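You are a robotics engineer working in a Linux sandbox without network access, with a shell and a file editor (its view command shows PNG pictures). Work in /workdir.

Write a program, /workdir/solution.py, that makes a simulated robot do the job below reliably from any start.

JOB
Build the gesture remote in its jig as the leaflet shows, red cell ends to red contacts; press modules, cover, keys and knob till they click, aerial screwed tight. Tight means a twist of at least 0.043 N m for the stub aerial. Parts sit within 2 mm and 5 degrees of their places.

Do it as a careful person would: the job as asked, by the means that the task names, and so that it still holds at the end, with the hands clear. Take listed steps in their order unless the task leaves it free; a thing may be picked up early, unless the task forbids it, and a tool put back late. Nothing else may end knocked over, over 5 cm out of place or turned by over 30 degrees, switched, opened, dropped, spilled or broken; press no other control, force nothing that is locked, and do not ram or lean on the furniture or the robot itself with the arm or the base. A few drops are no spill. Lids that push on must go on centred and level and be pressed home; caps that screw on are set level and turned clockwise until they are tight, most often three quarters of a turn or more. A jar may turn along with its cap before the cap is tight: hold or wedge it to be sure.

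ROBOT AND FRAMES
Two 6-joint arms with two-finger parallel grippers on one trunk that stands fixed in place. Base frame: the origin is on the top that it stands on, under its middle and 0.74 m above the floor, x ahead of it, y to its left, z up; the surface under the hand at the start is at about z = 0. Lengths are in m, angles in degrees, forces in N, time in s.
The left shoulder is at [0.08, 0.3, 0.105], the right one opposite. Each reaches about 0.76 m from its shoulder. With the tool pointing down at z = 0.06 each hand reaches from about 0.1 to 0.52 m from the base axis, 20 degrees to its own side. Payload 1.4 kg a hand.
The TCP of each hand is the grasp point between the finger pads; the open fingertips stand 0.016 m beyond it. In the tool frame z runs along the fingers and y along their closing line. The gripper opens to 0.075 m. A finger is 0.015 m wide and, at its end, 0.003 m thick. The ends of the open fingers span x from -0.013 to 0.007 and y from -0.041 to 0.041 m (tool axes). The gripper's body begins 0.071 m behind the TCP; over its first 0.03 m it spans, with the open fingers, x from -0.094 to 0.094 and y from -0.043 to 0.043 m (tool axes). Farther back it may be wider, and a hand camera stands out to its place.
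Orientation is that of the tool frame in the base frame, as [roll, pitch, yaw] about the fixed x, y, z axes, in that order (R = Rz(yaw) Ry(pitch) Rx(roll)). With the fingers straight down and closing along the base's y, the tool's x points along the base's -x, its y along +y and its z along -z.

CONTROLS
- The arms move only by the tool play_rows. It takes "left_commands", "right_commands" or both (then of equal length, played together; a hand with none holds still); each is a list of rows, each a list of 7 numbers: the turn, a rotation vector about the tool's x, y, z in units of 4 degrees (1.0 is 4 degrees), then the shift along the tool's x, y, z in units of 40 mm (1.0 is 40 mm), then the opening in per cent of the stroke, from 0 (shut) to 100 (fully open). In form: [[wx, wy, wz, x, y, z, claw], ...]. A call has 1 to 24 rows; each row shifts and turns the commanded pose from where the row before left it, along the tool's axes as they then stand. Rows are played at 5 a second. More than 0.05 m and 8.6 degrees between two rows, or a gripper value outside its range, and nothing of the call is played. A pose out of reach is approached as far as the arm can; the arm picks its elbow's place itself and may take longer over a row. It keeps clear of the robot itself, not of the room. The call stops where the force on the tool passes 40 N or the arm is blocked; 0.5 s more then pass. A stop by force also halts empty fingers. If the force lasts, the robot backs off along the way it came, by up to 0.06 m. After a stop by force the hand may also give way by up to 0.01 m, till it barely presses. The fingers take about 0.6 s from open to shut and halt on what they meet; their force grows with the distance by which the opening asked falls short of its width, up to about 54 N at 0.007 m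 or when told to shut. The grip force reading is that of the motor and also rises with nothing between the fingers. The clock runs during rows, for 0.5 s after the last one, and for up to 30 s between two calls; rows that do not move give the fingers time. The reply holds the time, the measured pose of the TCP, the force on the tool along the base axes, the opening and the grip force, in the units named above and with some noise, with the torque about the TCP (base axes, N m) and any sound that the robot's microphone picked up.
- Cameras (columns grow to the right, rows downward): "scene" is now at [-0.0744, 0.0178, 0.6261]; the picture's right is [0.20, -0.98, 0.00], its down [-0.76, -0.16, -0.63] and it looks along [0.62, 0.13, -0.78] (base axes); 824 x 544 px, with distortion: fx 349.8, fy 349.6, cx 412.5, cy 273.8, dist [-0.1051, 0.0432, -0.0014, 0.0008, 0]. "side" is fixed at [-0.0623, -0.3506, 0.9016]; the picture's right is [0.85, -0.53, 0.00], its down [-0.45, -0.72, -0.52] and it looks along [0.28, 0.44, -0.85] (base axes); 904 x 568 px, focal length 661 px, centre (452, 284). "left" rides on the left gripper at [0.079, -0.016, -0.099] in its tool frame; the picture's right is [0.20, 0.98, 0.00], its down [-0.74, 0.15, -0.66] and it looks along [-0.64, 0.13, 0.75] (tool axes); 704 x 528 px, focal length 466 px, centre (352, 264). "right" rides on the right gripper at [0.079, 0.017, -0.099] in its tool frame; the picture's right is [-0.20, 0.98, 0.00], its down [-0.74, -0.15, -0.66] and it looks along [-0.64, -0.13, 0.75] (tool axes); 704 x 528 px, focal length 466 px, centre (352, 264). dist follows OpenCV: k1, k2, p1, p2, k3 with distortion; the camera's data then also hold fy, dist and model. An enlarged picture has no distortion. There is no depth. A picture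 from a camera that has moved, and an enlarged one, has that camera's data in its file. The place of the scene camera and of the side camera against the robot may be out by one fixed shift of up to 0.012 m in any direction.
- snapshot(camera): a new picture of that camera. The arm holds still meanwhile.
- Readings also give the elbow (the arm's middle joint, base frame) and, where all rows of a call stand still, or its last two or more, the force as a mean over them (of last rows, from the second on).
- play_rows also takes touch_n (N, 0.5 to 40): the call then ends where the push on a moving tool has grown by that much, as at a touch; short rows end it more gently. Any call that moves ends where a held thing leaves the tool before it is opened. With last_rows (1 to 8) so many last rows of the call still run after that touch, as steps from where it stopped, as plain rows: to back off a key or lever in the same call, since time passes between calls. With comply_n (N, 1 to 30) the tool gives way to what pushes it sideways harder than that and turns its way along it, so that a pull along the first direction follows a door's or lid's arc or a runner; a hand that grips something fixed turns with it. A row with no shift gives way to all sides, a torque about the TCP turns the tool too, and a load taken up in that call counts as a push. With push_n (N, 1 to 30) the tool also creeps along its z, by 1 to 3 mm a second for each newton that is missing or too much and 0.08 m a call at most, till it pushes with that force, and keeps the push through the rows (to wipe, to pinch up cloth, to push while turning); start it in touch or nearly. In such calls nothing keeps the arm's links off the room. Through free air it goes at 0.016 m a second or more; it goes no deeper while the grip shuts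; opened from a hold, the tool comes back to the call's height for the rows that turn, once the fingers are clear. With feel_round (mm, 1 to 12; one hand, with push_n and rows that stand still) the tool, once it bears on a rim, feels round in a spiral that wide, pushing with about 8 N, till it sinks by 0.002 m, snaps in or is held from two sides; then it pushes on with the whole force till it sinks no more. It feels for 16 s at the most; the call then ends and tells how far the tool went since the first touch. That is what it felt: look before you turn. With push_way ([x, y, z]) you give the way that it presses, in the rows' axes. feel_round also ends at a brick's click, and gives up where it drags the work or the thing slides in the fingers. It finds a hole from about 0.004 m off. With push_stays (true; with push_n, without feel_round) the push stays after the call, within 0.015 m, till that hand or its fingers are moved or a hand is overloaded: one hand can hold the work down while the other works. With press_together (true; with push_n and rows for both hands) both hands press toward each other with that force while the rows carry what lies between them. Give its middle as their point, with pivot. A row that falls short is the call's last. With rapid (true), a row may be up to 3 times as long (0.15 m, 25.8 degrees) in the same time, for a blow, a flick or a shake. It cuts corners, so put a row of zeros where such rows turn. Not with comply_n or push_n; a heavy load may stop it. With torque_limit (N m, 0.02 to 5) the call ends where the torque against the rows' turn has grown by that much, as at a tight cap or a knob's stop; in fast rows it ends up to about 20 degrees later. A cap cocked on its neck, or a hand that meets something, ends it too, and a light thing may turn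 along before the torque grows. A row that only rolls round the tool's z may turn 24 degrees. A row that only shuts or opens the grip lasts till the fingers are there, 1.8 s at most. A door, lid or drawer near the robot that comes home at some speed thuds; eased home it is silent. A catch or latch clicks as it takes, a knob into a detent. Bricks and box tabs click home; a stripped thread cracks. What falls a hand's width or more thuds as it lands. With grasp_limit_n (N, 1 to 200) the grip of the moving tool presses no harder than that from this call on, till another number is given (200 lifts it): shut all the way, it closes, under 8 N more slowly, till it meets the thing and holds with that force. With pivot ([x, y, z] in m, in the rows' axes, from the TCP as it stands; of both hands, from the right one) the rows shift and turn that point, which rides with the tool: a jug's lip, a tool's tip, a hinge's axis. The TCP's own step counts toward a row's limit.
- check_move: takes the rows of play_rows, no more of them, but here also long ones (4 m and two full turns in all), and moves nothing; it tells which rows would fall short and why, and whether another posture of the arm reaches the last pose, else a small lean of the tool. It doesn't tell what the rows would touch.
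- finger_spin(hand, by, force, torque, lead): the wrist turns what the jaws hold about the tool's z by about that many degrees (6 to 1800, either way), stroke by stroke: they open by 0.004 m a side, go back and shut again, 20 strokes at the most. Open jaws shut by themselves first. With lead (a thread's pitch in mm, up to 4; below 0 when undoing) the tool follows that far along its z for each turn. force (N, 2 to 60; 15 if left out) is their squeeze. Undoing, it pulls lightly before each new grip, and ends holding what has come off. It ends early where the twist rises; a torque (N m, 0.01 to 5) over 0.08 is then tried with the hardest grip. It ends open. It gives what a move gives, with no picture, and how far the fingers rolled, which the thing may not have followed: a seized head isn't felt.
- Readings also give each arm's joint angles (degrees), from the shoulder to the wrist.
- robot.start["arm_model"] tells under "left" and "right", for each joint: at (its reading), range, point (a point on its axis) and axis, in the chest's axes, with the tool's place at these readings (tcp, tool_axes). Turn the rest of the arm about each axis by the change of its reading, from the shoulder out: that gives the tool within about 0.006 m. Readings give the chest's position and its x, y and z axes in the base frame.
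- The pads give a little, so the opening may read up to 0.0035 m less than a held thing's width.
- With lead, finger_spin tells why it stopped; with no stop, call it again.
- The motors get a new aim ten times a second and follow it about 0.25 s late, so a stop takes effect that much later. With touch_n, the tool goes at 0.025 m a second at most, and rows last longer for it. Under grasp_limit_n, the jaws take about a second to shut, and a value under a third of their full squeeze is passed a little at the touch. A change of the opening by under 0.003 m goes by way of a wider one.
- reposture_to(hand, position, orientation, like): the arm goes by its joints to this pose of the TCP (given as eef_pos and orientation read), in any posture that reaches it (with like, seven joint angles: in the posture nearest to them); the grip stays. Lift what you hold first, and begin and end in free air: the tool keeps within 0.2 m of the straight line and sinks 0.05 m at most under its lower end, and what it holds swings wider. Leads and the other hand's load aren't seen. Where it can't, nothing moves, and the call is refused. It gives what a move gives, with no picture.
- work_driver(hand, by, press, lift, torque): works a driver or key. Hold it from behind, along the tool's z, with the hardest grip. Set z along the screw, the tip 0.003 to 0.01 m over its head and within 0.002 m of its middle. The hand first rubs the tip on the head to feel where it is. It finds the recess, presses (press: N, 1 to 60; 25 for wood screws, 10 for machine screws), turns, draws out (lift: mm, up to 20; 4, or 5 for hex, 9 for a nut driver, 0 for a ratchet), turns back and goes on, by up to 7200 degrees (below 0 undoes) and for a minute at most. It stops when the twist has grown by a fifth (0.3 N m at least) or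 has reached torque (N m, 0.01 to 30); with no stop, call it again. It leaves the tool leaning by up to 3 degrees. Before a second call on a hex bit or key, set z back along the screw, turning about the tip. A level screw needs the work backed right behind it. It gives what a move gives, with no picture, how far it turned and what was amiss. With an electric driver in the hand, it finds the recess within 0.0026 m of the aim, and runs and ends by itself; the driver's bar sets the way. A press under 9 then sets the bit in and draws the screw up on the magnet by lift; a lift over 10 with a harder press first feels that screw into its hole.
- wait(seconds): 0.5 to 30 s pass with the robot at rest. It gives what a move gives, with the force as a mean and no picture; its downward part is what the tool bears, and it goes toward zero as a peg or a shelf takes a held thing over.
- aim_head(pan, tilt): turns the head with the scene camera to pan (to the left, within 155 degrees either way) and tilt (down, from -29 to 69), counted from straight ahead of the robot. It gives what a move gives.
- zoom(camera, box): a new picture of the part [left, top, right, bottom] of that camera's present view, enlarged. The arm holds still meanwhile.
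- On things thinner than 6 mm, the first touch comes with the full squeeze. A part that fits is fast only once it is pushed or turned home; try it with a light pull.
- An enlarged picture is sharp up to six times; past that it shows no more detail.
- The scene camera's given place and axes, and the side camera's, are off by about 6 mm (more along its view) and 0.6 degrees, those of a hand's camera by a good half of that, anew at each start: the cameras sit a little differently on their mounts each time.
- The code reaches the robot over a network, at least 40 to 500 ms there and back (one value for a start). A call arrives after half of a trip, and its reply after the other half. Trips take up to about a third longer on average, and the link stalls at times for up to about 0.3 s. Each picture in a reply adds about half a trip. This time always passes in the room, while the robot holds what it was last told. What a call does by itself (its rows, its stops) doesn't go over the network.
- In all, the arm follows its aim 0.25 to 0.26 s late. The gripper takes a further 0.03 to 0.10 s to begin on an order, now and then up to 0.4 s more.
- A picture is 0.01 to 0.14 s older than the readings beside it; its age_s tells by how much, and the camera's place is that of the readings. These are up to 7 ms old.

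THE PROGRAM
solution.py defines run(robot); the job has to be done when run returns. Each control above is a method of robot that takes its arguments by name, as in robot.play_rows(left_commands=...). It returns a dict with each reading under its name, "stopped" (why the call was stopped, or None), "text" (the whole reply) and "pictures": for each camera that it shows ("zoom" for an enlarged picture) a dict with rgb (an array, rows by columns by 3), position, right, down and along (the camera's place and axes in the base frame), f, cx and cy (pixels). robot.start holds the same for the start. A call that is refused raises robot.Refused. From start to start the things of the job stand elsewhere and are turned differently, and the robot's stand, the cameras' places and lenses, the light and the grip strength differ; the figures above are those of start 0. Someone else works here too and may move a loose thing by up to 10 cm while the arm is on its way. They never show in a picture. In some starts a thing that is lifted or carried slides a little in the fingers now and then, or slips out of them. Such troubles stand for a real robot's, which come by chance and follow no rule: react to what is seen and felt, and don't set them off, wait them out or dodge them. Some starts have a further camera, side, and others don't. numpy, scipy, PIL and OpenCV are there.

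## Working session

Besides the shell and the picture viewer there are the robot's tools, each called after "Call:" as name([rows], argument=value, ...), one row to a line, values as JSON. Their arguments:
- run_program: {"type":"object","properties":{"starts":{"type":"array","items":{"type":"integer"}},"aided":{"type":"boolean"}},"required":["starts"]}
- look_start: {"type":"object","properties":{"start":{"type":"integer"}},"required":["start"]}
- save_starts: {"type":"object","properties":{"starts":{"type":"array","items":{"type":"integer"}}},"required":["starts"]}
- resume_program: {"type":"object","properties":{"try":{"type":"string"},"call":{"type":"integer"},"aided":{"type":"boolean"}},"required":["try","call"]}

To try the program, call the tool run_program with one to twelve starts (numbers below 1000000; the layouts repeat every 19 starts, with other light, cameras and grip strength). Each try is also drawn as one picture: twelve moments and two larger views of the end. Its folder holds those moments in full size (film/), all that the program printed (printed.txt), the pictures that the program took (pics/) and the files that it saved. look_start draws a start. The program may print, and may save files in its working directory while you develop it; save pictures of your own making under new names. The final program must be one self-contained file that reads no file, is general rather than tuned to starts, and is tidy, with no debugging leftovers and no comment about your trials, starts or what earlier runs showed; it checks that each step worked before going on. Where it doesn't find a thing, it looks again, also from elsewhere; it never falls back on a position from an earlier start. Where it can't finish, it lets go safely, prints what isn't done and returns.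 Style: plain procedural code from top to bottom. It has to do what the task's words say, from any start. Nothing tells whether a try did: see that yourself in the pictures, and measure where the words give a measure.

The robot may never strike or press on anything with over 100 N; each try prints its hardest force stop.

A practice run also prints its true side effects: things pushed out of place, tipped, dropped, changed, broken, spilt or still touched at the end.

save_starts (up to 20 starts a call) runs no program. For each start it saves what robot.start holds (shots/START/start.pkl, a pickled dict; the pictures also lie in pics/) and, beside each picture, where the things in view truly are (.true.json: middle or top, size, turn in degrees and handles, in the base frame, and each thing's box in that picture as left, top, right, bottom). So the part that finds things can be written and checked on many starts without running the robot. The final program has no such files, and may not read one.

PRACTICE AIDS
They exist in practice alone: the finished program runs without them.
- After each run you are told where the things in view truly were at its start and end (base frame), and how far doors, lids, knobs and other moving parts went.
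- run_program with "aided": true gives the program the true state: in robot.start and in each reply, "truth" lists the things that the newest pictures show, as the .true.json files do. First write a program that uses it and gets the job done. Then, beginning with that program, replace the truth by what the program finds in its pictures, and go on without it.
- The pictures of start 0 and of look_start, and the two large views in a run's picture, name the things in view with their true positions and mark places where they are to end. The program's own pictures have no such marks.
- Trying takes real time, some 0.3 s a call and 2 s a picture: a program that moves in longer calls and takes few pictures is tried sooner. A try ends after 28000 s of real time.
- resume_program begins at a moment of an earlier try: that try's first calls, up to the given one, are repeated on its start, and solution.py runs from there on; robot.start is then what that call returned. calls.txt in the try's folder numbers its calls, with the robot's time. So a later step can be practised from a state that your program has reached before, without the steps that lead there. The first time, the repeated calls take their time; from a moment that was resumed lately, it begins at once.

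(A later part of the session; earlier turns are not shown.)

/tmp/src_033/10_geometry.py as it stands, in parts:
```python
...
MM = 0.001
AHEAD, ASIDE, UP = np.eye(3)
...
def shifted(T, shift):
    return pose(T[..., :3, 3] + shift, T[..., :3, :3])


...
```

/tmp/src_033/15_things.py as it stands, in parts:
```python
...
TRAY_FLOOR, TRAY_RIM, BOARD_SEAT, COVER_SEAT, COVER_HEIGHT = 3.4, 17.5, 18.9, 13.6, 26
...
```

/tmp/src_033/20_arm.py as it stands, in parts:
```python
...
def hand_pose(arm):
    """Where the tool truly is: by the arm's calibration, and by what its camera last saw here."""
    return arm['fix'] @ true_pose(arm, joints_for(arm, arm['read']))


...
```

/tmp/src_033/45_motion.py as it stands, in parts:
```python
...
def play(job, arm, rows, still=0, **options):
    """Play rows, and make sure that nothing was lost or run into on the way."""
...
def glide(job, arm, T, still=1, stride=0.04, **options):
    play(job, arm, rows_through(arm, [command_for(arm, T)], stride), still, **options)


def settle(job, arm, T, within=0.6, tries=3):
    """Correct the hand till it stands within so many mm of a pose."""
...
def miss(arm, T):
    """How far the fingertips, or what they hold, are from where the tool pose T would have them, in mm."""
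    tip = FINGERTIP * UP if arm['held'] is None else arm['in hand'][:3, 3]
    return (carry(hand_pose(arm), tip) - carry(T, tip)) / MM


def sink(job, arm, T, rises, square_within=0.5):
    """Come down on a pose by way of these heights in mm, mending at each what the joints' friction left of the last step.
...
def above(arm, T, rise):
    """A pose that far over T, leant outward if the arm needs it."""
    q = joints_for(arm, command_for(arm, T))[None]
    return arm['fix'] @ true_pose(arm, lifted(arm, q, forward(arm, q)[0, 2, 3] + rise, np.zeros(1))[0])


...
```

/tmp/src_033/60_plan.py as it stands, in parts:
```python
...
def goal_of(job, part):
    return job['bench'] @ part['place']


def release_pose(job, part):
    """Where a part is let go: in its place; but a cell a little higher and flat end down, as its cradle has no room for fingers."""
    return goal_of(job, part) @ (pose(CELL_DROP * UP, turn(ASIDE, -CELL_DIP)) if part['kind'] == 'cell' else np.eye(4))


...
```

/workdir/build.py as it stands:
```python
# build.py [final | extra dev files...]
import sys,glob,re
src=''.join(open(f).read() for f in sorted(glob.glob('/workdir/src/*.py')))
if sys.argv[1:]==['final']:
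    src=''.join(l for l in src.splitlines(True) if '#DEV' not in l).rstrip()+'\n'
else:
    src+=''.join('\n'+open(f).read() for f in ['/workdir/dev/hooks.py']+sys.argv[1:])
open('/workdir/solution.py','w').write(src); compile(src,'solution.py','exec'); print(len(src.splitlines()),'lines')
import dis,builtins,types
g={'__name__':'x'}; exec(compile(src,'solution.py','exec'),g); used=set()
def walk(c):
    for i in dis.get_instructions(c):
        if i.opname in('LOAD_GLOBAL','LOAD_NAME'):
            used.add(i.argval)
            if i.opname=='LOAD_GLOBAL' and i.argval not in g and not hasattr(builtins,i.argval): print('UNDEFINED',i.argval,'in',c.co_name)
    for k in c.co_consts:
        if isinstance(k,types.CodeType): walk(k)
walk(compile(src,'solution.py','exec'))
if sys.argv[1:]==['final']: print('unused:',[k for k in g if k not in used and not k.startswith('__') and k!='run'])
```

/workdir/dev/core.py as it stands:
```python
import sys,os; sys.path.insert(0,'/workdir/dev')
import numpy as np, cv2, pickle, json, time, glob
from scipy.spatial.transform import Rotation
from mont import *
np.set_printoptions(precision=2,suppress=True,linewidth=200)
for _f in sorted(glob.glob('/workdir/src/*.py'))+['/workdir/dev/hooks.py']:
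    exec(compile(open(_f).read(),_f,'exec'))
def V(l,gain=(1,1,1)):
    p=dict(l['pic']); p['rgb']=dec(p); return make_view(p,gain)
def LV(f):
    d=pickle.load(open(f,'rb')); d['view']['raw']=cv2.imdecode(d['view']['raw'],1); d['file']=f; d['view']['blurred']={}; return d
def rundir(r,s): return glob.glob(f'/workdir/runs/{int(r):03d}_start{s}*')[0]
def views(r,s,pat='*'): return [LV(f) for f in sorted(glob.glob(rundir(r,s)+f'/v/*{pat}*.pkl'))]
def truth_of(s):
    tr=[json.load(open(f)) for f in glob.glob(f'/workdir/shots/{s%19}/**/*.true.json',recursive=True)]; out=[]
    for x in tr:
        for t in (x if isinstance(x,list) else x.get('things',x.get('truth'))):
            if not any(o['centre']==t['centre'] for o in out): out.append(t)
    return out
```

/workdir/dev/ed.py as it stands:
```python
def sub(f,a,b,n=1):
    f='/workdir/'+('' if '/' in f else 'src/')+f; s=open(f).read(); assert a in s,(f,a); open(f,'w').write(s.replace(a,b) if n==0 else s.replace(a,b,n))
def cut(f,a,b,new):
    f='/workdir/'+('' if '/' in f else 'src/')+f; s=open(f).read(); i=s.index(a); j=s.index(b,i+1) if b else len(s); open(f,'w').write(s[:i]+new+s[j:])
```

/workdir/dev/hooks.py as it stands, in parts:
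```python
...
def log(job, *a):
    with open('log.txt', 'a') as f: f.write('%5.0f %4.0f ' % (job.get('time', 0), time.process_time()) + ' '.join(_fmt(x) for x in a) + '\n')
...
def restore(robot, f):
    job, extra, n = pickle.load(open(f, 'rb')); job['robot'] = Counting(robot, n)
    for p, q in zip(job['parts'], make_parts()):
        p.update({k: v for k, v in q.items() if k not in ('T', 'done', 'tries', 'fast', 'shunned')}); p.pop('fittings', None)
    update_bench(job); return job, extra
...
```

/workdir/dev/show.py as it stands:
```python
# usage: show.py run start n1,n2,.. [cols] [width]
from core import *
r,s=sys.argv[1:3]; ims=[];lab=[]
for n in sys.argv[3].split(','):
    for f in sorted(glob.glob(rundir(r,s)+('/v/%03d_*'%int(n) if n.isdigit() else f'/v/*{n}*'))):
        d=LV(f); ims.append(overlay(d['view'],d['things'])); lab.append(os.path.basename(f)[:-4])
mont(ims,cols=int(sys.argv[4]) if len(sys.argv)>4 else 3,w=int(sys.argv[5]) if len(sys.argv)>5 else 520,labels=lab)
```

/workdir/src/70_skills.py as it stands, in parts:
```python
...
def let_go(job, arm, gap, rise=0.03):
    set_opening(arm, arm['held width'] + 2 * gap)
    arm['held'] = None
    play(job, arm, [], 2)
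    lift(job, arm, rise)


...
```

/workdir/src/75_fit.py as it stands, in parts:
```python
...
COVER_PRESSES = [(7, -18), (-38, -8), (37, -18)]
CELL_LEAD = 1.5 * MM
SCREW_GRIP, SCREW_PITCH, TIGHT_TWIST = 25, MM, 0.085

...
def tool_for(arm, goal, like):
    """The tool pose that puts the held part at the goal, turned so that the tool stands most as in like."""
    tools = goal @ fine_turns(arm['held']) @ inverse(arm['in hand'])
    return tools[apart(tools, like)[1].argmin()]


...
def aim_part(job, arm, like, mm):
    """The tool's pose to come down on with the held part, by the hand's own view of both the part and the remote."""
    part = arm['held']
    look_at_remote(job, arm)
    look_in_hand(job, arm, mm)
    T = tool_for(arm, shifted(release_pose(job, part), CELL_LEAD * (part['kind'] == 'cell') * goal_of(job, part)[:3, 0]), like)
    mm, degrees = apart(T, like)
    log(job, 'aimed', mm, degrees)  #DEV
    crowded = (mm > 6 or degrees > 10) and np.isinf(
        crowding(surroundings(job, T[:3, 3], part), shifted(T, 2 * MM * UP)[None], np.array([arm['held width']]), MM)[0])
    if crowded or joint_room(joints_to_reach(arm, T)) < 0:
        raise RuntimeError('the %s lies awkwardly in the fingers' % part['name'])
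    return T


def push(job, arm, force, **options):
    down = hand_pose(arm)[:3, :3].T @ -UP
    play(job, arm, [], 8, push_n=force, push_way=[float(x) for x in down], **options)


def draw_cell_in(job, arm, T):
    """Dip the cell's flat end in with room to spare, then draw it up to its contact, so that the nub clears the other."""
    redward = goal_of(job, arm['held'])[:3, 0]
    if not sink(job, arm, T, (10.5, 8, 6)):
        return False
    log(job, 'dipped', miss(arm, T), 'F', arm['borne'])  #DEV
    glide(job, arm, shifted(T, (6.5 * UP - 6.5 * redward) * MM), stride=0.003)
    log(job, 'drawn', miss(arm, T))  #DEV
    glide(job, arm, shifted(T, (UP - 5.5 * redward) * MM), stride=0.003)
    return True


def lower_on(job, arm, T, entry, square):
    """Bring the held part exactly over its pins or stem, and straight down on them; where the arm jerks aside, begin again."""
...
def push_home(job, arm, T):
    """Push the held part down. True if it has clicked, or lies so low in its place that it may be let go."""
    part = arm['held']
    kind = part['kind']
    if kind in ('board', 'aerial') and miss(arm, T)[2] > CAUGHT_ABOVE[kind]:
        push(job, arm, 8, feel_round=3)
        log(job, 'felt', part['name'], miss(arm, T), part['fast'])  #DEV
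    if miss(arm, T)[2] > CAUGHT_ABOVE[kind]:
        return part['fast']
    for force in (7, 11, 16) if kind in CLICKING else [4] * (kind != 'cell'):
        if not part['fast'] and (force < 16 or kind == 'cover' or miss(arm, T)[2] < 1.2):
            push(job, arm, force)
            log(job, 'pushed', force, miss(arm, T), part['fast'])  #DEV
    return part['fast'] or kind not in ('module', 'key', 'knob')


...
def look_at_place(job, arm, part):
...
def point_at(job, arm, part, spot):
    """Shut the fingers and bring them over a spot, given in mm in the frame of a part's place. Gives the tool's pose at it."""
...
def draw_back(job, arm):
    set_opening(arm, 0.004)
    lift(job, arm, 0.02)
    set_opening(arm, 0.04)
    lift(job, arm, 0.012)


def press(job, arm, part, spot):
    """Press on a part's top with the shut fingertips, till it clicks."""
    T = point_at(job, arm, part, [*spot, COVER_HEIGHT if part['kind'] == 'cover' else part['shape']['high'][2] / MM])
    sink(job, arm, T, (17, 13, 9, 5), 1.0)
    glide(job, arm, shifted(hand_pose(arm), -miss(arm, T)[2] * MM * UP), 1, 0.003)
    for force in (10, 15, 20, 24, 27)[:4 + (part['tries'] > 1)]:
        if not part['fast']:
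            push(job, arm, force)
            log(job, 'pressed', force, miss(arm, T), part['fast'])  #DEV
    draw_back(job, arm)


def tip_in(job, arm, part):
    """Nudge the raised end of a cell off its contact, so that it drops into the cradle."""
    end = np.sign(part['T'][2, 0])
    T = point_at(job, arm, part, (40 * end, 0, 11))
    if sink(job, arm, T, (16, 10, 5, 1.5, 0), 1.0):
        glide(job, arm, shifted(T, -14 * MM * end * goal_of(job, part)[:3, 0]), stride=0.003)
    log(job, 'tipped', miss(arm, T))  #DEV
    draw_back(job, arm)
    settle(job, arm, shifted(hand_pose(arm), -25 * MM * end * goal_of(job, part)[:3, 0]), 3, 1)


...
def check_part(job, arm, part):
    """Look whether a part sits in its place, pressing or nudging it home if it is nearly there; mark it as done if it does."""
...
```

```bash
cd /workdir && ./lg 34 162 400 | grep -v 'sink\|locate\|remote\|checkpoint' | cut -c1-190 | head -60
```

```text
  414    2 head 0.69 [0.3 -0.2 -0.6 0.0 0.0 0.0]
  418    3 head 0.69 [-0.7 -6.6 -0.6 0.0 -0.0 -0.0]
  421    4 head 0.70 [10.7 8.0 -0.0 0.0 0.0 0.0]
  433    4 head 0.70 [-1.0 -7.0 -0.1 0.0 -0.0 -0.0]
  437    5 head 0.70 [-1.0 -7.0 -0.1 0.0 -0.0 -0.0]
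  440    6 head 0.69 [10.9 8.2 0.0 0.0 0.0 0.0]
  448    6 head 0.71 [-0.9 -7.1 -0.1 0.0 -0.0 0.0]
  452    7 head 0.70 [-1.2 -7.1 0.0 0.0 -0.0 -0.0]
  455    7 head 0.70 [11.0 8.2 -0.0 -0.0 0.0 0.0]
  467    9 found buzzer [315.4 282.5 23.5] 0.35 0.86 0.47
  529   12 found cell [107.9 309.1 4.5] 6.73 0.65 0.78
  529   13 plan cell none [107.6 306.9 7.0] 6.73
  555   13 look cell (0.59 0.66) [8.9 2.3 7.6] 0.88 7.45
  555   20 plan cell left 9.60 shove [53.6 45.0 0.0] 0.07 [116.4 239.3 26.1]
  581   20   reply 322  {'left hand out of reach, approached as far as the arm can': "row 16 (row 16: the arm would meet the robot's body; short by 0.006 m and 4.0 degrees)"} F [0.2 -0.2 1.9
  581   20 travel fell short 88.16 38.55
  582   20   reply 323  {'left hand out of reach, approached as far as the arm can': "row 4 (row 4: the arm would meet the robot's body; short by 0.007 m and 4.0 degrees)"} F [0.1 1.3 1.4] [
  582   20 travel fell short 89.70 38.68
  584   20   reply 324  {'left hand out of reach, approached as far as the arm can': "row 3 (row 3: the arm would meet the robot's body; short by 0.007 m and 5.0 degrees)"} F [-0.1 0.1 1.2] 
  584   20 travel fell short 91.40 38.74
  584   20 ERR 324 the left hand did not get through 
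  584   20 plan cell none [117.5 309.3 14.7] 0.88
  604   21 look cell (0.32 0.40) [-10.9 -10.7 2.3] 20.97 1.51
  604   27 plan cell left 12.87 shove [17.4 98.5 0.0] 0.00 [132.9 275.5 19.2]
  632   27   reply 337  {'left hand out of reach, approached as far as the arm can': "row 16 (row 16: the arm would meet the robot's body; short by 0.004 m and 2.0 degrees)"} F [-1.1 -1.4 1.
  632   27 travel fell short 97.40 45.28
  637   28 look cell (0.58 0.77) [-14.4 9.1 -7.1] 0.75 1.02
  648   28   reply 346  {'left hand out of reach, approached as far as the arm can': "row 12 (row 12: the arm would meet the robot's body; short by 0.005 m and 0.0 degrees)"} F [-2.9 -2.4 0.
  649   28 shoved [6.8 43.5 0.0]
  651   29 look cell (0.62 0.59) [-11.1 -33.1 0.9] 1.27 0.65
  651   29 ERR 349 the cell was cornered 
  651   29 plan cell none [112.1 301.4 7.4] 1.27
  672   30 look cell (0.45 0.70) [-0.8 16.9 0.3] 0.85 0.45
  672   31 plan cell left 56.16 False tilt 27.61 311.87 41.65 rough (to [135.0 110.0 8.7] 5.77)
  694   31   reply 362  {'left hand out of reach, approached as far as the arm can': "row 17 (row 17: the arm would meet the robot's body; short by 0.009 m and 6.0 degrees)"} F [-1.9 1.1 1.0
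  695   31 travel fell short 88.27 49.25
  697   31   reply 364  {'left hand out of reach, approached as far as the arm can': "row 6 (row 6: the arm would meet the robot's body; short by 0.006 m and 4.0 degrees)"} F [0.0 -0.3 2.5] 
  697   31 travel fell short 82.75 46.34
  699   31   reply 365  {'left hand out of reach, approached as far as the arm can': "row 6 (row 6: the arm would meet the robot's body; short by 0.007 m and 5.0 degrees)"} F [-1.8 -0.2 1.6]
  699   31 travel fell short 84.13 47.42
  699   31 ERR 365 the left hand did not get through 
  699   39 plan cell left 16.16 shove [17.4 -98.5 0.0] 0.00 [132.6 353.1 19.2]
  713   40 look cell (0.68 0.83) [-17.1 -11.3 3.7] 6.92 3.60
  725   40 shoved [22.0 -105.4 -2.6]
  727   41 look cell (0.71 0.76) [-2.5 -15.9 -1.2] 0.67 -1.01
  727   41 ERR 376 the cell was cornered 
  727   42 plan cell left 9.40 False tilt 14.79 37.55 75.78  (to [135.0 65.0 6.9] 0.00)
  739   43 look cell (0.76 0.78) [2.3 2.8 -1.3] 2.32 -1.32
  739   45 plan cell left 9.05 False tilt 14.75 4.64 0.43  (to [135.0 65.0 6.9] 0.00)
  750   45 grip 50.00 49.30 [-0.2 0.0 -0.6] gap 5.00
  758   45 in hand cell 0.67 [-0.2 -0.1 0.9 0.0 -5.0 -0.1] w 49.30 []
  767   45 look cell (0.67 0.67) [4.6 0.0 0.2] 3.18 -0.29
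  767   46 plan cell left 2.10 True tilt 1.07 14.16 89.85  
  774   46 look cell (0.58 0.70) [-0.9 -0.1 0.3] 0.24 0.72
  774   47 plan cell left 1.62 True tilt 0.24 2.01 1.33  
  785   47 grip 14.00 13.00 [1.0 -0.0 -0.5] gap 5.00
  792   48 in hand cell 0.31 [3.2 0.3 1.8 0.0 -2.1 0.1] w 13.00 [31.0 15.5 9.4 12.3 36.5 13.0 24.6 11.4]
  792   48 aimed 5.46 2.09
  800   48 in hand cell 0.44 [-3.4 0.0 0.1 0.0 0.8 -0.2] w 13.00 [28.3 43.6 29.3 19.4 32.8 11.9 9.3 15.1]
  800   48 aimed 2.08 1.31
```

```bash
cd /workdir && for d in runs/02[5-9]_start* runs/03[0-5]_start*; do [ -f $d/log.txt ] && python3 - $d <<'E'
import sys,re
d=sys.argv[1]; on=False; out=[]
for l in open(d+'/log.txt'):
    w=l.split()
    if 'lowered cover' in l: on=True; out.append('L'+l[l.index('['):].strip())
    elif on:
        if w[2] in('pushed','pressed'): out.append(('h' if w[2]=='pushed' else 'p')+w[3]+':'+w[6][:-1]+('*' if w[7]=='True' else ''))
        elif w[2]=='placed': m=re.findall(r'\[([^\]]*)\]',l)[1].split(); out.append('<%s %s %s r%s %s %s>'%tuple(m))
        elif w[2] in('DONE','NOT','ERR'): out.append(w[2]); on=w[2]!='DONE'
if out: print(d[5:],' '.join(out)[:330])
E
done
```

```text
025_start78 L[-0.5 -1.8 2.1] h7:2.2 h11:0.3 h16:-0.3 <0.5 0.5 0.7 r-0.1 0.2 -0.2> p10:-1.1* <0.4 0.3 -0.2 r-0.1 -0.1 -0.1> DONE
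025_start80 L[-0.6 -1.0 2.9] h7:2.9 h11:1.5 h16:1.0 <-0.2 -0.7 2.9 r-0.2 -1.6 0.0> p10:3.1 p18:2.2 p26:-0.7 <-0.7 -0.7 3.4 r0.0 -1.7 0.2> p10:3.0 p18:1.8 p26:-1.4 <0.1 -1.3 2.9 r-0.0 -1.9 -0.2> p10:2.6 p18:1.4 p26:-0.9 <-0.1 -1.0 3.0 r-0.1 -1.8 0.0> NOT <-0.9 -0.4 2.9 r-0.1 -1.5 0.0> p10:2.8 p18:2.1 p26:-0.6 <0.4 0.4 -0.5 r-0.2 -0.9 -0.4> D
025_start81 L[-1.4 -0.3 1.8] h7:0.5 h11:-0.4 h16:-1.5 <-0.4 0.6 -0.8 r-0.1 -0.0 -0.2> DONE
025_start84 L[0.9 -0.2 1.0] h7:-1.9* <0.3 0.3 -0.7 r-0.1 0.1 0.2> DONE
025_start85 L[0.5 0.2 -0.1] h7:-2.8* <0.4 -0.4 0.1 r-0.1 -0.2 0.1> DONE
025_start87 L[-0.2 -0.5 1.3] h7:1.0 h11:0.4 h16:-0.4 <-0.6 1.0 3.5 r-0.1 0.8 0.4> p10:4.1 p18:0.1* <-0.1 -0.2 -0.3 r-0.4 -0.2 0.1> DONE
025_start89 L[-1.3 1.2 4.6] h7:7.0 h11:6.7 h16:-0.7 <0.6 -0.4 1.0 r-1.4 1.3 0.9> p10:1.4 p18:0.3 p26:-2.6 <0.7 0.2 -0.4 r-0.3 -0.7 0.5> DONE
025_start90 L[-0.4 -0.7 3.2] h7:3.0 h11:1.9 h16:1.0 <-0.4 0.6 0.2 r-0.1 0.2 -0.2> p10:0.0* <0.3 0.3 -0.7 r-0.0 -0.6 -0.2> DONE
025_start92 L[-0.3 -0.5 1.9] h7:-3.1* <-0.5 0.4 -0.6 r-0.3 0.2 0.3> DONE
025_start94 L[-0.7 0.1 3.6] h7:2.9 h11:0.9 h16:-4.5* <-0.1 0.4 -0.7 r-0.1 0.0 0.3> DONE
027_start100 L[-0.5 -0.0 2.9] h7:1.6 h11:-0.7 h16:-1.1 <-0.2 0.2 -0.6 r-0.1 0.0 0.1> DONE
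027_start101 L[-1.5 1.5 9.2] h7:11.2 h11:10.2 h16:10.1 <-3.0 2.9 7.5 r0.9 2.2 1.2> NOT <-4.1 2.0 1.9 r1.1 2.6 1.5> NOT ERR <-4.2 2.1 1.7 r1.0 2.7 2.0> NOT <-0.1 -0.3 -0.4 r-0.1 2.6 0.1> DONE L[-0.5 0.6 1.3] h7:0.3 h11:0.4 h16:-0.8 <0.1 0.2 -0.1 r0.2 -0.0 0.1> DONE
027_start106 L[-0.2 -0.9 2.5] h7:2.2 h11:-0.1 h16:-2.2 <-0.6 -1.3 2.6 r-0.4 1.1 0.2> p10:2.2 p18:1.5 p26:-1.8 <0.0 -1.2 2.4 r-0.3 0.1 0.2> p10:1.1 p18:0.3 p26:-2.4 <0.1 -1.9 3.0 r-0.9 0.7 0.3> p10:2.4 p18:1.8 p26:-2.9 <0.3 -0.8 2.2 r-0.4 0.4 0.2> NOT <0.2 -0.5 4.1 r0.4 1.7 -0.0> p10:3.3 p18:2.5 p26:-2.0 <-0.2 -0.7 3.2 r0.1 1.6 0.4> p10:2.1 p
027_start107 L[2.3 -1.0 -1.1] h7:-0.6 h11:-0.7 h16:-1.3 <2.3 -1.1 -1.7 r-0.1 -0.1 -0.2> DONE
027_start110 L[-0.7 0.2 3.5] h7:3.3 h11:2.4 h16:1.5 <-0.6 -0.6 3.4 r-0.2 -1.0 0.2> p10:4.0 p18:2.7 p26:-0.3 <-0.1 -0.7 3.2 r0.0 -1.7 0.3> p10:3.2 p18:2.5 p26:-0.8 <-0.1 -0.5 3.2 r0.0 -1.8 0.0> p10:3.2 p18:1.6 p26:-0.6 <0.0 -0.0 2.9 r-0.0 -1.8 0.3> NOT <-1.2 0.9 2.0 r0.1 -1.3 -0.0> p10:2.8 p18:1.2 p26:-1.3 <-0.1 0.7 2.4 r0.0 -2.2 -0.0> p10:3.
027_start112 L[0.8 0.1 3.3] h7:5.4 h11:4.9 h16:4.8 <2.4 -1.7 1.2 r-1.4 -0.7 -0.7> NOT <1.0 1.4 6.4 r0.9 -3.8 0.3> NOT <0.1 0.3 -0.2 r-0.3 -0.2 0.2> DONE L[0.2 -0.4 -0.2] h7:-3.4* <0.0 -0.5 -0.8 r-0.5 0.8 -0.3> DONE
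027_start95 L[-0.2 -0.5 1.5] h7:-3.0* <-0.1 0.2 -0.2 r0.2 -0.2 -0.2> DONE
027_start96 L[0.0 -0.1 2.7] h7:-3.7* <-0.1 0.4 -0.9 r-0.1 -0.0 0.2> DONE
027_start98 L[-0.7 -0.4 3.2] h7:3.0 h11:2.1 h16:-4.0* <0.3 -0.2 -0.6 r-0.1 -0.2 -0.0> DONE
032_start115 L[-1.0 -0.2 3.4] h7:3.1 h11:-0.7 h16:-0.9 <-0.6 -0.1 1.6 r0.2 0.9 -0.1> p10:2.4 p18:0.9 ERR <0.0 -0.2 -0.4 r0.2 0.2 -0.3> DONE
032_start116 L[-0.5 0.2 1.2] h7:-0.7 h11:-1.5 h16:-4.7* <-0.3 0.6 -0.8 r-0.4 0.1 0.2> DONE
032_start117 L[-0.1 -0.7 3.1] h7:2.5 h11:1.9 h16:0.4 <-0.6 1.2 3.3 r1.0 -1.7 0.6> p10:2.4 p18:1.1 ERR <0.0 -0.3 -1.0 r0.1 0.5 0.0> DONE
032_start118 L[1.1 0.7 1.0] h7:-2.2* <0.3 -0.2 -0.4 r-0.1 0.1 -0.0> DONE
032_start120 L[-0.1 1.0 -1.4] <0.0 0.8 -1.1 r-0.1 -0.1 0.2> DONE
032_start121 L[-0.1 -0.4 4.5] h7:-1.7* <-0.2 0.5 -0.8 r-0.1 0.0 0.1> DONE
032_start122 L[-0.2 0.8 2.7] h7:2.5 h11:1.3 h16:-3.9* <-0.3 0.1 -0.8 r-0.0 0.0 0.2> DONE
032_start125 L[2.6 0.5 1.0] h7:-2.5* <-0.4 -0.1 -0.1 r-0.0 0.4 -0.1> DONE
032_start126 L[0.2 -0.8 1.2] h7:-3.0* <-0.3 -0.1 -1.0 r-0.4 0.4 0.2> DONE
032_start128 L[-0.9 -0.1 0.5] h7:-0.5 h11:-1.2 h16:-1.7 <0.1 -0.7 0.2 r-1.5 0.3 -0.8> p10:0.8 p18:-0.7 p26:-3.1 <1.1 -0.6 -1.5 r-0.8 0.2 -0.4> p10:-2.7* <0.8 -0.4 -1.3 r-0.0 -0.2 -0.4> DONE
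032_start130 L[-1.2 -0.7 3.6] h7:3.5 h11:3.0 h16:1.8 <-0.4 -0.3 1.7 r0.0 0.9 -0.0> p10:2.6 p18:1.9 p26:-0.7 <-0.1 0.0 1.8 r0.1 -0.7 -0.3> p10:2.1 p18:-2.2* <-0.0 1.1 -1.7 r-0.3 -0.1 0.1> DONE
033_start133 L[0.9 -0.4 1.1] h7:-1.0 h11:-4.1 h16:-5.4* <0.2 -0.5 -0.8 r0.2 -0.1 -0.2> DONE
033_start136 L[0.1 -0.9 3.0] h7:2.7 h11:-2.9* <0.3 -0.3 -0.5 r-0.4 -0.1 0.0> DONE
033_start138 L[-1.0 -0.2 3.0] h7:2.7 h11:1.5 h16:-0.4 <0.1 0.6 2.6 r0.7 -1.5 1.1> p10:2.1 p15:1.0 p20:0.2 p24:-0.4 <0.5 1.2 2.3 r0.8 -2.1 0.7> p10:3.0 p15:-0.6* <-0.0 1.5 -1.9 r-0.0 0.1 0.2> DONE
033_start140 L[-0.2 0.9 1.5] h7:-2.4* <0.4 0.2 -0.6 r-0.1 -0.1 0.0> DONE
033_start142 L[-0.2 -0.1 -0.1] h7:-3.0* <-0.4 -0.1 -0.8 r-0.1 -0.1 0.1> DONE
033_start146 L[0.5 -0.1 2.1] h7:1.9 h11:1.3 h16:-0.5 <-0.4 0.0 -0.4 r-0.4 0.6 -0.3> DONE
033_start148 L[1.2 0.3 2.3] h7:1.7 h11:0.1 h16:-0.7 <0.2 -0.3 -0.5 r-0.2 0.5 0.2> DONE
033_start149 L[0.4 0.3 1.3] h7:-3.3* <-0.2 -0.1 -0.5 r0.1 0.1 -0.1> DONE
033_start150 L[-0.6 0.8 2.3] h7:1.4 h11:0.8 h16:-0.7 <-0.7 0.9 3.5 r-0.0 -1.0 0.0> p10:3.6 p15:3.2 p20:2.5 p24:1.6 <0.1 0.2 -0.8 r-0.1 -0.3 -0.1> DONE
033_start151 L[-0.6 0.3 3.4] h7:-2.3* <0.1 0.2 -0.6 r-0.1 0.0 0.1> DONE
035_start143 L[-0.6 -0.5 3.5] h7:3.5 h11:2.9 h16:2.0 <-1.0 -0.4 3.5 r-0.3 -1.2 -0.1> p10:3.5 p15:2.7 p20:2.1 p24:0.9 p27:-1.5 <-0.1 -0.1 2.7 r0.1 -1.9 0.1> p10:2.9 p15:1.7 p20:1.2 p24:0.6 p27:-1.9 <-0.7 -0.6 3.5 r-0.1 -1.6 -0.2> p10:3.3 p15:2.5 p20:2.1 p24:1.0 p27:-1.4 <0.5 -0.9 2.3 r0.0 -2.1 0.2> NOT
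```

```bash
cd /workdir && ls runs/035_start143/v | tail -14; python dev/show.py 35 143 placed_cover,hand_cover 3 620
```

```text
137_close_black.pkl
138_look_cover.pkl
139_aim.pkl
140_hand_cover.pkl
141_aim.pkl
142_hand_cover.pkl
143_aim.pkl
144_placed_cover.pkl
145_aim.pkl
146_placed_cover.pkl
147_aim.pkl
148_placed_cover.pkl
149_aim.pkl
150_placed_cover.pkl
```

View /tmp/a.png

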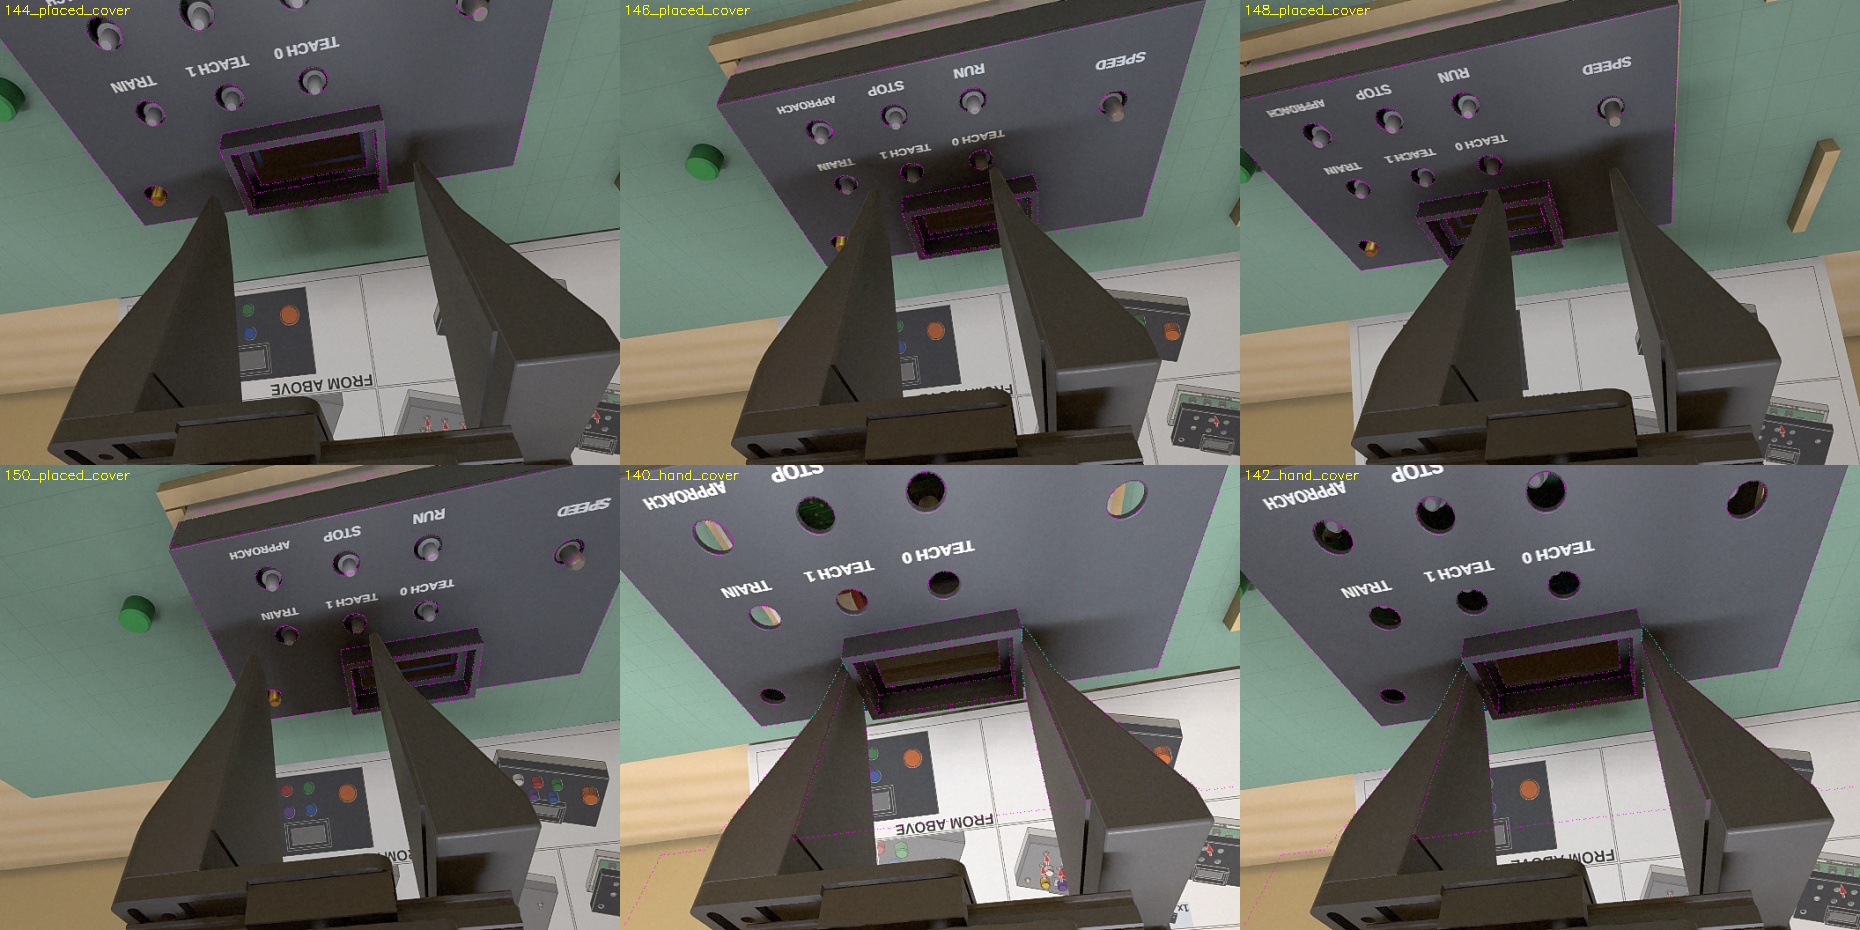

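```bash
cd /workdir && ls runs/035_start143/cp
cat > dev/x_cov.py <<'E'
def run(robot):
    import glob
    job, like = restore(robot, glob.glob('/workdir/runs/035_start143/cp/*over_cover.pkl')[0])
    arm = [a for a in job['arms'] if a['held']][0]; part = arm['held']; job['at work'] = part
    mode = open('/workdir/dev/mode').read().split()
    T = aim_part(job, arm, like, 2.0)
    settle(job, arm, above(arm, T, 41 * MM), 1.5, 2)
    sink(job, arm, T, (38, 35, 24, 17, 10), 0.2)
    T = aim_part(job, arm, like, 0.8)
    lower_on(job, arm, shifted(T, np.array([float(mode[1]), float(mode[2]), 0]) * MM), 4, 0.2)
    log(job, 'lowered cover', miss(arm, T))
    for force in (7, 11):
        if not part['fast']:
            push(job, arm, force); log(job, 'pushed', force, miss(arm, T), part['fast'])
    if not part['fast'] and mode[0] == 'hand':
        push(job, arm, 14, feel_round=3); log(job, 'felt', miss(arm, T), part['fast'])
    part['T'] = goal_of(job, part); let_go(job, arm, 0.005)
    look_at_place(job, arm, part)
    for spot in [(7, -18), (-38, -8)]:
        if not part['fast']:
            P = point_at(job, arm, part, [*spot, COVER_HEIGHT])
            sink(job, arm, P, (17, 13, 9, 5), 1.0)
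            glide(job, arm, shifted(hand_pose(arm), -miss(arm, P)[2] * MM * UP), 1, 0.003)
            push(job, arm, 10); log(job, 'pressed', miss(arm, P), part['fast'])
            if not part['fast']:
                push(job, arm, 15, feel_round=4); log(job, 'felt', miss(arm, P), part['fast'])
            draw_back(job, arm); look_at_place(job, arm, part)
E
echo tip 0 0 > dev/mode; python build.py dev/x_cov.py
```

```text
0465_over_buzzer.pkl
0483_after_buzzer.pkl
0499_over_screen_module.pkl
0518_after_screen_module.pkl
0521_after_cover.pkl
0544_over_cover.pkl
0617_after_cover.pkl
2621 lines
```

Call:
resume_program(try="035_start143", call=544)

```text
start 143: the program ran to its end; ended at 1037 s after 28 calls; force stops 0; side effects: none; picture: runs/036_start143/film.png
truly, at the start (base frame, m): red-tipped cell middle [0.28, -0.213, 0.025], turned 131.0 degrees; red-tipped cell middle [0.287, 0.189, 0.025], turned 126.0 degrees; red-tipped cell middle [0.113, 0.306, 0.007], turned -105.0 degrees; main board middle [0.44, 0.175, 0.043], turned -90.0 degrees; tilt module middle [0.142, -0.062, 0.006], turned -25.0 degrees; screen module middle [0.177, -0.173, 0.009], turned 148.0 degrees; radio module middle [0.5, 0.006, 0.025], turned 148.0 degrees; buzzer middle [0.319, 0.282, 0.025], turned 118.0 degrees; remote cover middle [0.433, -0.294, 0.036], turned 7.0 degrees; blue key cap middle [0.215, -0.018, 0.024], turned -26.0 degrees; purple key cap middle [0.348, -0.429, 0.006], turned 78.0 degrees; yellow key cap middle [0.211, -0.362, 0.024], turned 82.0 degrees; green key cap middle [0.346, -0.173, 0.024], turned 113.0 degrees; red key cap middle [0.218, -0.12, 0.024], turned 124.0 degrees; white key cap middle [0.217, -0.268,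 0.024], turned -47.0 degrees; speed knob middle [0.165, 0.209, 0.008], turned 134.0 degrees
truly, at the end (base frame, m): main board middle [0.349, -0.039, 0.052], turned -90.0 degrees; screen module middle [0.377, -0.039, 0.046], turned 90.0 degrees; radio module middle [0.379, -0.082, 0.045], turned 90.0 degrees; buzzer middle [0.329, -0.006, 0.046], turned -179.0 degrees; remote cover middle [0.35, -0.04, 0.049], turned -90.0 degrees; blue key cap middle [0.215, -0.018, 0.024], turned -25.0 degrees; purple key cap middle [0.348, -0.429, 0.006], turned 78.0 degrees; yellow key cap middle [0.211, -0.362, 0.024], turned 82.0 degrees; green key cap middle [0.346, -0.173, 0.024], turned 113.0 degrees; red key cap middle [0.218, -0.12, 0.024], turned 124.0 degrees; white key cap middle [0.217, -0.268, 0.024], turned -46.0 degrees; speed knob middle [0.165, 0.209, 0.008], turned 134.0 degrees; stub aerial middle [0.275, 0.255, 0.059], turned -92.0 degrees; remote case middle [0.35, -0.04, 0.031], turned -90.0 degrees; green project board middle [0.365, -0.04, 0.014], turned -90.0 degrees; remote leaflet middle [0.642, -0.03, 0.133], turned -90.0 degrees
```

```bash
cd /workdir; ./lg 36 143 400 | grep -v 'locate\|remote\|checkpoint\|head' | cut -c1-260 | tail -22; echo hand -1.0 -0.5 > dev/mode
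```

```text
 1010    2    sink 24 [-0.8 -0.4 22.4] [-0.2 0.3 0.1] F 0.80
 1011    2    sink 17 [1.1 0.4 17.1] [0.1 -0.1 -0.1] F 1.70
 1012    2    sink 10 [-0.5 -0.1 9.5] [0.1 -0.1 0.0] F 0.30
 1012    2 in hand cover 0.71 [-0.0 -0.0 0.0 -0.0 -0.0 -0.0] w 59.30 []
 1012    2 aimed 1.33 0.71
 1015    2    sink 8.00 [0.5 0.0 8.4] [0.2 -0.3 -0.1] F -0.20
 1016    2    sink 6.70 [2.1 2.2 9.6] [0.5 -0.6 0.2] F -2.80
 1017    2    sink 5.60 [0.6 -0.3 5.8] [-0.1 0.1 -0.0] F -2.80
 1018    2    sink 4.90 [-1.2 -1.0 4.3] [-0.3 0.3 0.0] F 1.90
 1020    2    sink 4.20 [-1.6 -0.7 4.2] [-0.1 0.0 0.2] F 4.50
 1020    2 over cover [-1.6 -0.7 4.2]
 1022    2    sink 10.50 [-0.1 -0.8 13.1] [0.0 0.0 0.0] F 1.60
 1023    2    sink 8.00 [-1.1 -1.4 8.4] [-0.3 0.3 -0.1] F 0.90
 1025    2    sink 6.70 [-1.2 -0.7 6.3] [-0.2 0.3 0.1] F 0.50
 1026    2    sink 5.60 [-1.6 -1.0 5.0] [-0.3 0.2 0.0] F 3.80
 1027    2    sink 4.90 [0.8 1.6 6.1] [0.0 -0.1 0.1] F -2.20
 1028    2    sink 4.20 [0.2 -0.1 1.7] [-0.1 -0.1 -0.0] F 0.40
 1028    2 over cover [0.2 -0.1 1.7]
 1030    2 lowered cover [0.3 -0.3 0.7]
 1032    2   reply 569  {'heard': 'snap'} F [-0.2 0.0 -0.4] [4.0 4.3 7.5]
 1032    2 pushed 7 [1.0 -0.8 -1.8] True
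 1036    3 placed cover [120.1 114.0 114.0] 0.77 [0.3 -0.3 -0.7 -0.3 0.5 -0.4] off 0.82
```

Call:
resume_program(try="035_start143", call=544)

```text
start 143: the program ran to its end; ended at 1081 s after 34 calls; force stops 0; side effects: none; picture: runs/037_start143/film.png
truly, at the start (base frame, m): red-tipped cell middle [0.28, -0.213, 0.025], turned 131.0 degrees; red-tipped cell middle [0.287, 0.189, 0.025], turned 126.0 degrees; red-tipped cell middle [0.113, 0.306, 0.007], turned -105.0 degrees; main board middle [0.44, 0.175, 0.043], turned -90.0 degrees; tilt module middle [0.142, -0.062, 0.006], turned -25.0 degrees; screen module middle [0.177, -0.173, 0.009], turned 148.0 degrees; radio module middle [0.5, 0.006, 0.025], turned 148.0 degrees; buzzer middle [0.319, 0.282, 0.025], turned 118.0 degrees; remote cover middle [0.433, -0.294, 0.036], turned 7.0 degrees; blue key cap middle [0.215, -0.018, 0.024], turned -26.0 degrees; purple key cap middle [0.348, -0.429, 0.006], turned 78.0 degrees; yellow key cap middle [0.211, -0.362, 0.024], turned 82.0 degrees; green key cap middle [0.346, -0.173, 0.024], turned 113.0 degrees; red key cap middle [0.218, -0.12, 0.024], turned 124.0 degrees; white key cap middle [0.217, -0.268, 0.024], turned -47.0 degrees; speed knob middle [0.165, 0.209, 0.008], turned 134.0 degrees
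truly, at the end (base frame, m): main board middle [0.35, -0.04, 0.052], turned -90.0 degrees; screen module middle [0.378, -0.04, 0.046], turned 90.0 degrees; remote cover middle [0.35, -0.04, 0.049], turned -90.0 degrees; blue key cap middle [0.215, -0.018, 0.024], turned -25.0 degrees; purple key cap middle [0.348, -0.429, 0.006], turned 78.0 degrees; green key cap middle [0.346, -0.173, 0.024], turned 113.0 degrees; red key cap middle [0.218, -0.12, 0.024], turned 124.0 degrees; white key cap middle [0.217, -0.268, 0.024], turned -46.0 degrees; speed knob middle [0.165, 0.209, 0.008], turned 134.0 degrees; stub aerial middle [0.275, 0.255, 0.059], turned -92.0 degrees; remote case middle [0.35, -0.04, 0.031], turned -90.0 degrees; green project board middle [0.365, -0.04, 0.014], turned -90.0 degrees; remote leaflet middle [0.642, -0.03, 0.133], turned -90.0 degrees
```

```bash
cd /workdir; ./lg 37 143 400 | grep -v 'locate\|remote\|checkpoint\|head' | cut -c1-260 | tail -22
```

```text
 1013    2    sink 10 [1.0 0.2 13.7] [0.2 -0.2 0.0] F -0.80
 1013    2 in hand cover 0.73 [-0.0 -0.0 -0.0 0.0 0.0 -0.0] w 59.30 []
 1013    2 aimed 1.31 0.70
 1015    2    sink 8.00 [0.3 -0.9 7.7] [0.0 0.1 -0.1] F -1.20
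 1016    2    sink 6.70 [0.9 0.1 6.8] [-0.1 0.1 -0.0] F -3.10
 1017    2    sink 5.60 [-0.0 -0.2 5.0] [-0.1 0.2 0.1] F 1.30
 1017    2 over cover [-0.0 -0.2 5.0]
 1019    2 lowered cover [-1.3 0.0 3.6]
 1022    2 pushed 7 [-1.1 0.1 3.5] False
 1024    2 pushed 11 [-0.8 0.0 3.0] False
 1041    2   reply 562  {'the right tool went since the first touch': [0.0017, -0.0001, -0.0035]} F [0.8 -0.4 -0.2] [-4.2 -2.6 8.6]
 1041    2 felt [0.1 -0.3 -0.5] False
 1044    3 placed cover [114.2 109.8 109.3] 0.72 [-0.7 0.2 1.6 0.8 1.3 0.8] off 1.87
 1053    3    sink 17 [1.1 0.8 19.6] [0.3 -0.1 -0.3] F 1.10
 1054    3    sink 13 [0.1 -0.0 12.9] [0.2 0.0 -0.2] F 1.80
 1055    3    sink 9 [0.3 0.7 9.5] [0.3 -0.2 -0.2] F 1.30
 1056    3    sink 5 [0.5 -0.3 5.4] [0.3 -0.1 -0.3] F 1.80
 1060    3 pressed [-0.3 -0.9 1.6] False
 1077    3   reply 575  {'the right tool went since the first touch': [0.0, -0.0002, 0.0]} F [-0.3 0.9 -0.4] [-3.6 -3.7 10.4]
 1077    3 felt [-0.8 -0.5 1.3] False
 1079    3   reply 576  {'heard': 'snap'} F [0.6 -0.6 -0.5] [-2.9 -2.0 -1.5]
 1080    3 placed cover [107.4 102.5 102.4] 0.67 [-0.4 -0.2 -0.5 -0.2 0.1 -0.1] off 0.74
```

```bash
cd /workdir && python - <<'E'
import sys; sys.path.insert(0,'dev')
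from ed import *
f='src/75_fit.py'
sub(f,"CELL_LEAD = 1.5 * MM\n","LEADS = {'cell': 1.5 * MM * AHEAD, 'cover': 0.7 * MM * ASIDE}\n")
sub(f,"""    T = tool_for(arm, shifted(release_pose(job, part), CELL_LEAD * (part['kind'] == 'cell') * goal_of(job, part)[:3, 0]), like)
""","""    T = tool_for(arm, shifted(release_pose(job, part), goal_of(job, part)[:3, :3] @ LEADS.get(part['kind'], np.zeros(3))), like)
""")
sub(f,'''    """The tool's pose to come down on with the held part, by the hand's own view of both the part and the remote."""
''','''    """The tool's pose to come down on with the held part, by the hand's own view of both the part and the remote.

    A cell is aimed a little toward its red contact, and the cover toward the far side that it is held by.
    """
''')
cut(f,'def push(','def draw_cell_in','''def push(job, arm, force, drag=(0, 0, 0), **options):
    """Push straight down with a force, moving sideways by the drag meanwhile."""
    back = hand_pose(arm)[:3, :3].T
    rows = [np.r_[0, 0, 0, back @ drag / 0.04 / 5]] * 5
    play(job, arm, rows, 3, push_n=force, push_way=[float(x) for x in back @ -UP], **options)


''')
sub(f,'''        if not part['fast'] and (force < 16 or kind == 'cover' or miss(arm, T)[2] < 1.2):
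            push(job, arm, force)
''','''        if not part['fast'] and (force < 16 or kind == 'cover' or miss(arm, T)[2] < 1.2):
            on_rim = kind == 'cover' and force == 16 and miss(arm, T)[2] > 1.2
            push(job, arm, force, **{'feel_round': 3} if on_rim else {})
''')
cut(f,'def press(','def tip_in','''def press(job, arm, part, spot):
    """Press on a part's top with the shut fingertips, till it clicks. The cover is drawn toward its high side, off the rim."""
    is_cover = part['kind'] == 'cover'
    T = point_at(job, arm, part, [*spot, COVER_HEIGHT if is_cover else part['shape']['high'][2] / MM])
    uphill = -part['T'][:3, 2] * [1, 1, 0] * is_cover
    sink(job, arm, T, (17, 13, 9, 5), 1.0)
    glide(job, arm, shifted(hand_pose(arm), -miss(arm, T)[2] * MM * UP), 1, 0.003)
    for force, drag in [(10, 0), (12, 4), (16, 2), (20, 0), (24, 0)]:
        if not part['fast']:
            push(job, arm, force, drag * MM * uphill / max(np.linalg.norm(uphill), 0.01))
            log(job, 'pressed', force, miss(arm, T), part['fast'])  #DEV
    draw_back(job, arm)


''')
E
grep -n 'CELL_LEAD' src/*; grep -n '^AHEAD\|^UP\|ASIDE,' src/10_geometry.py | head -3
cat > dev/x_cov.py <<'E'
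def run(robot):
    import glob
    job, like = restore(robot, glob.glob('/workdir/runs/035_start143/cp/*over_cover.pkl')[0])
    arm = [a for a in job['arms'] if a['held']][0]; part = arm['held']; job['at work'] = part
    mode = open('/workdir/dev/mode').read().split()
    T = aim_part(job, arm, like, 2.0)
    settle(job, arm, above(arm, T, 41 * MM), 1.5, 2)
    sink(job, arm, T, (38, 35, 24, 17, 10), 0.2)
    T = aim_part(job, arm, like, 0.8)
    lower_on(job, arm, shifted(T, np.array([float(mode[1]), float(mode[2]), 0]) * MM), 4, 0.2)
    log(job, 'lowered cover', miss(arm, T))
    if mode[0] == 'hand': push_home(job, arm, T)
    else:
        for force in (7, 11):
            if not part['fast']:
                push(job, arm, force); log(job, 'pushed', force, miss(arm, T), part['fast'])
    part['T'] = goal_of(job, part); let_go(job, arm, 0.005)
    check_part(job, arm, part)
E
echo tip -1.9 -0.5 > dev/mode; python build.py dev/x_cov.py
```

```text
4:AHEAD, ASIDE, UP = np.eye(3)
2620 lines
```

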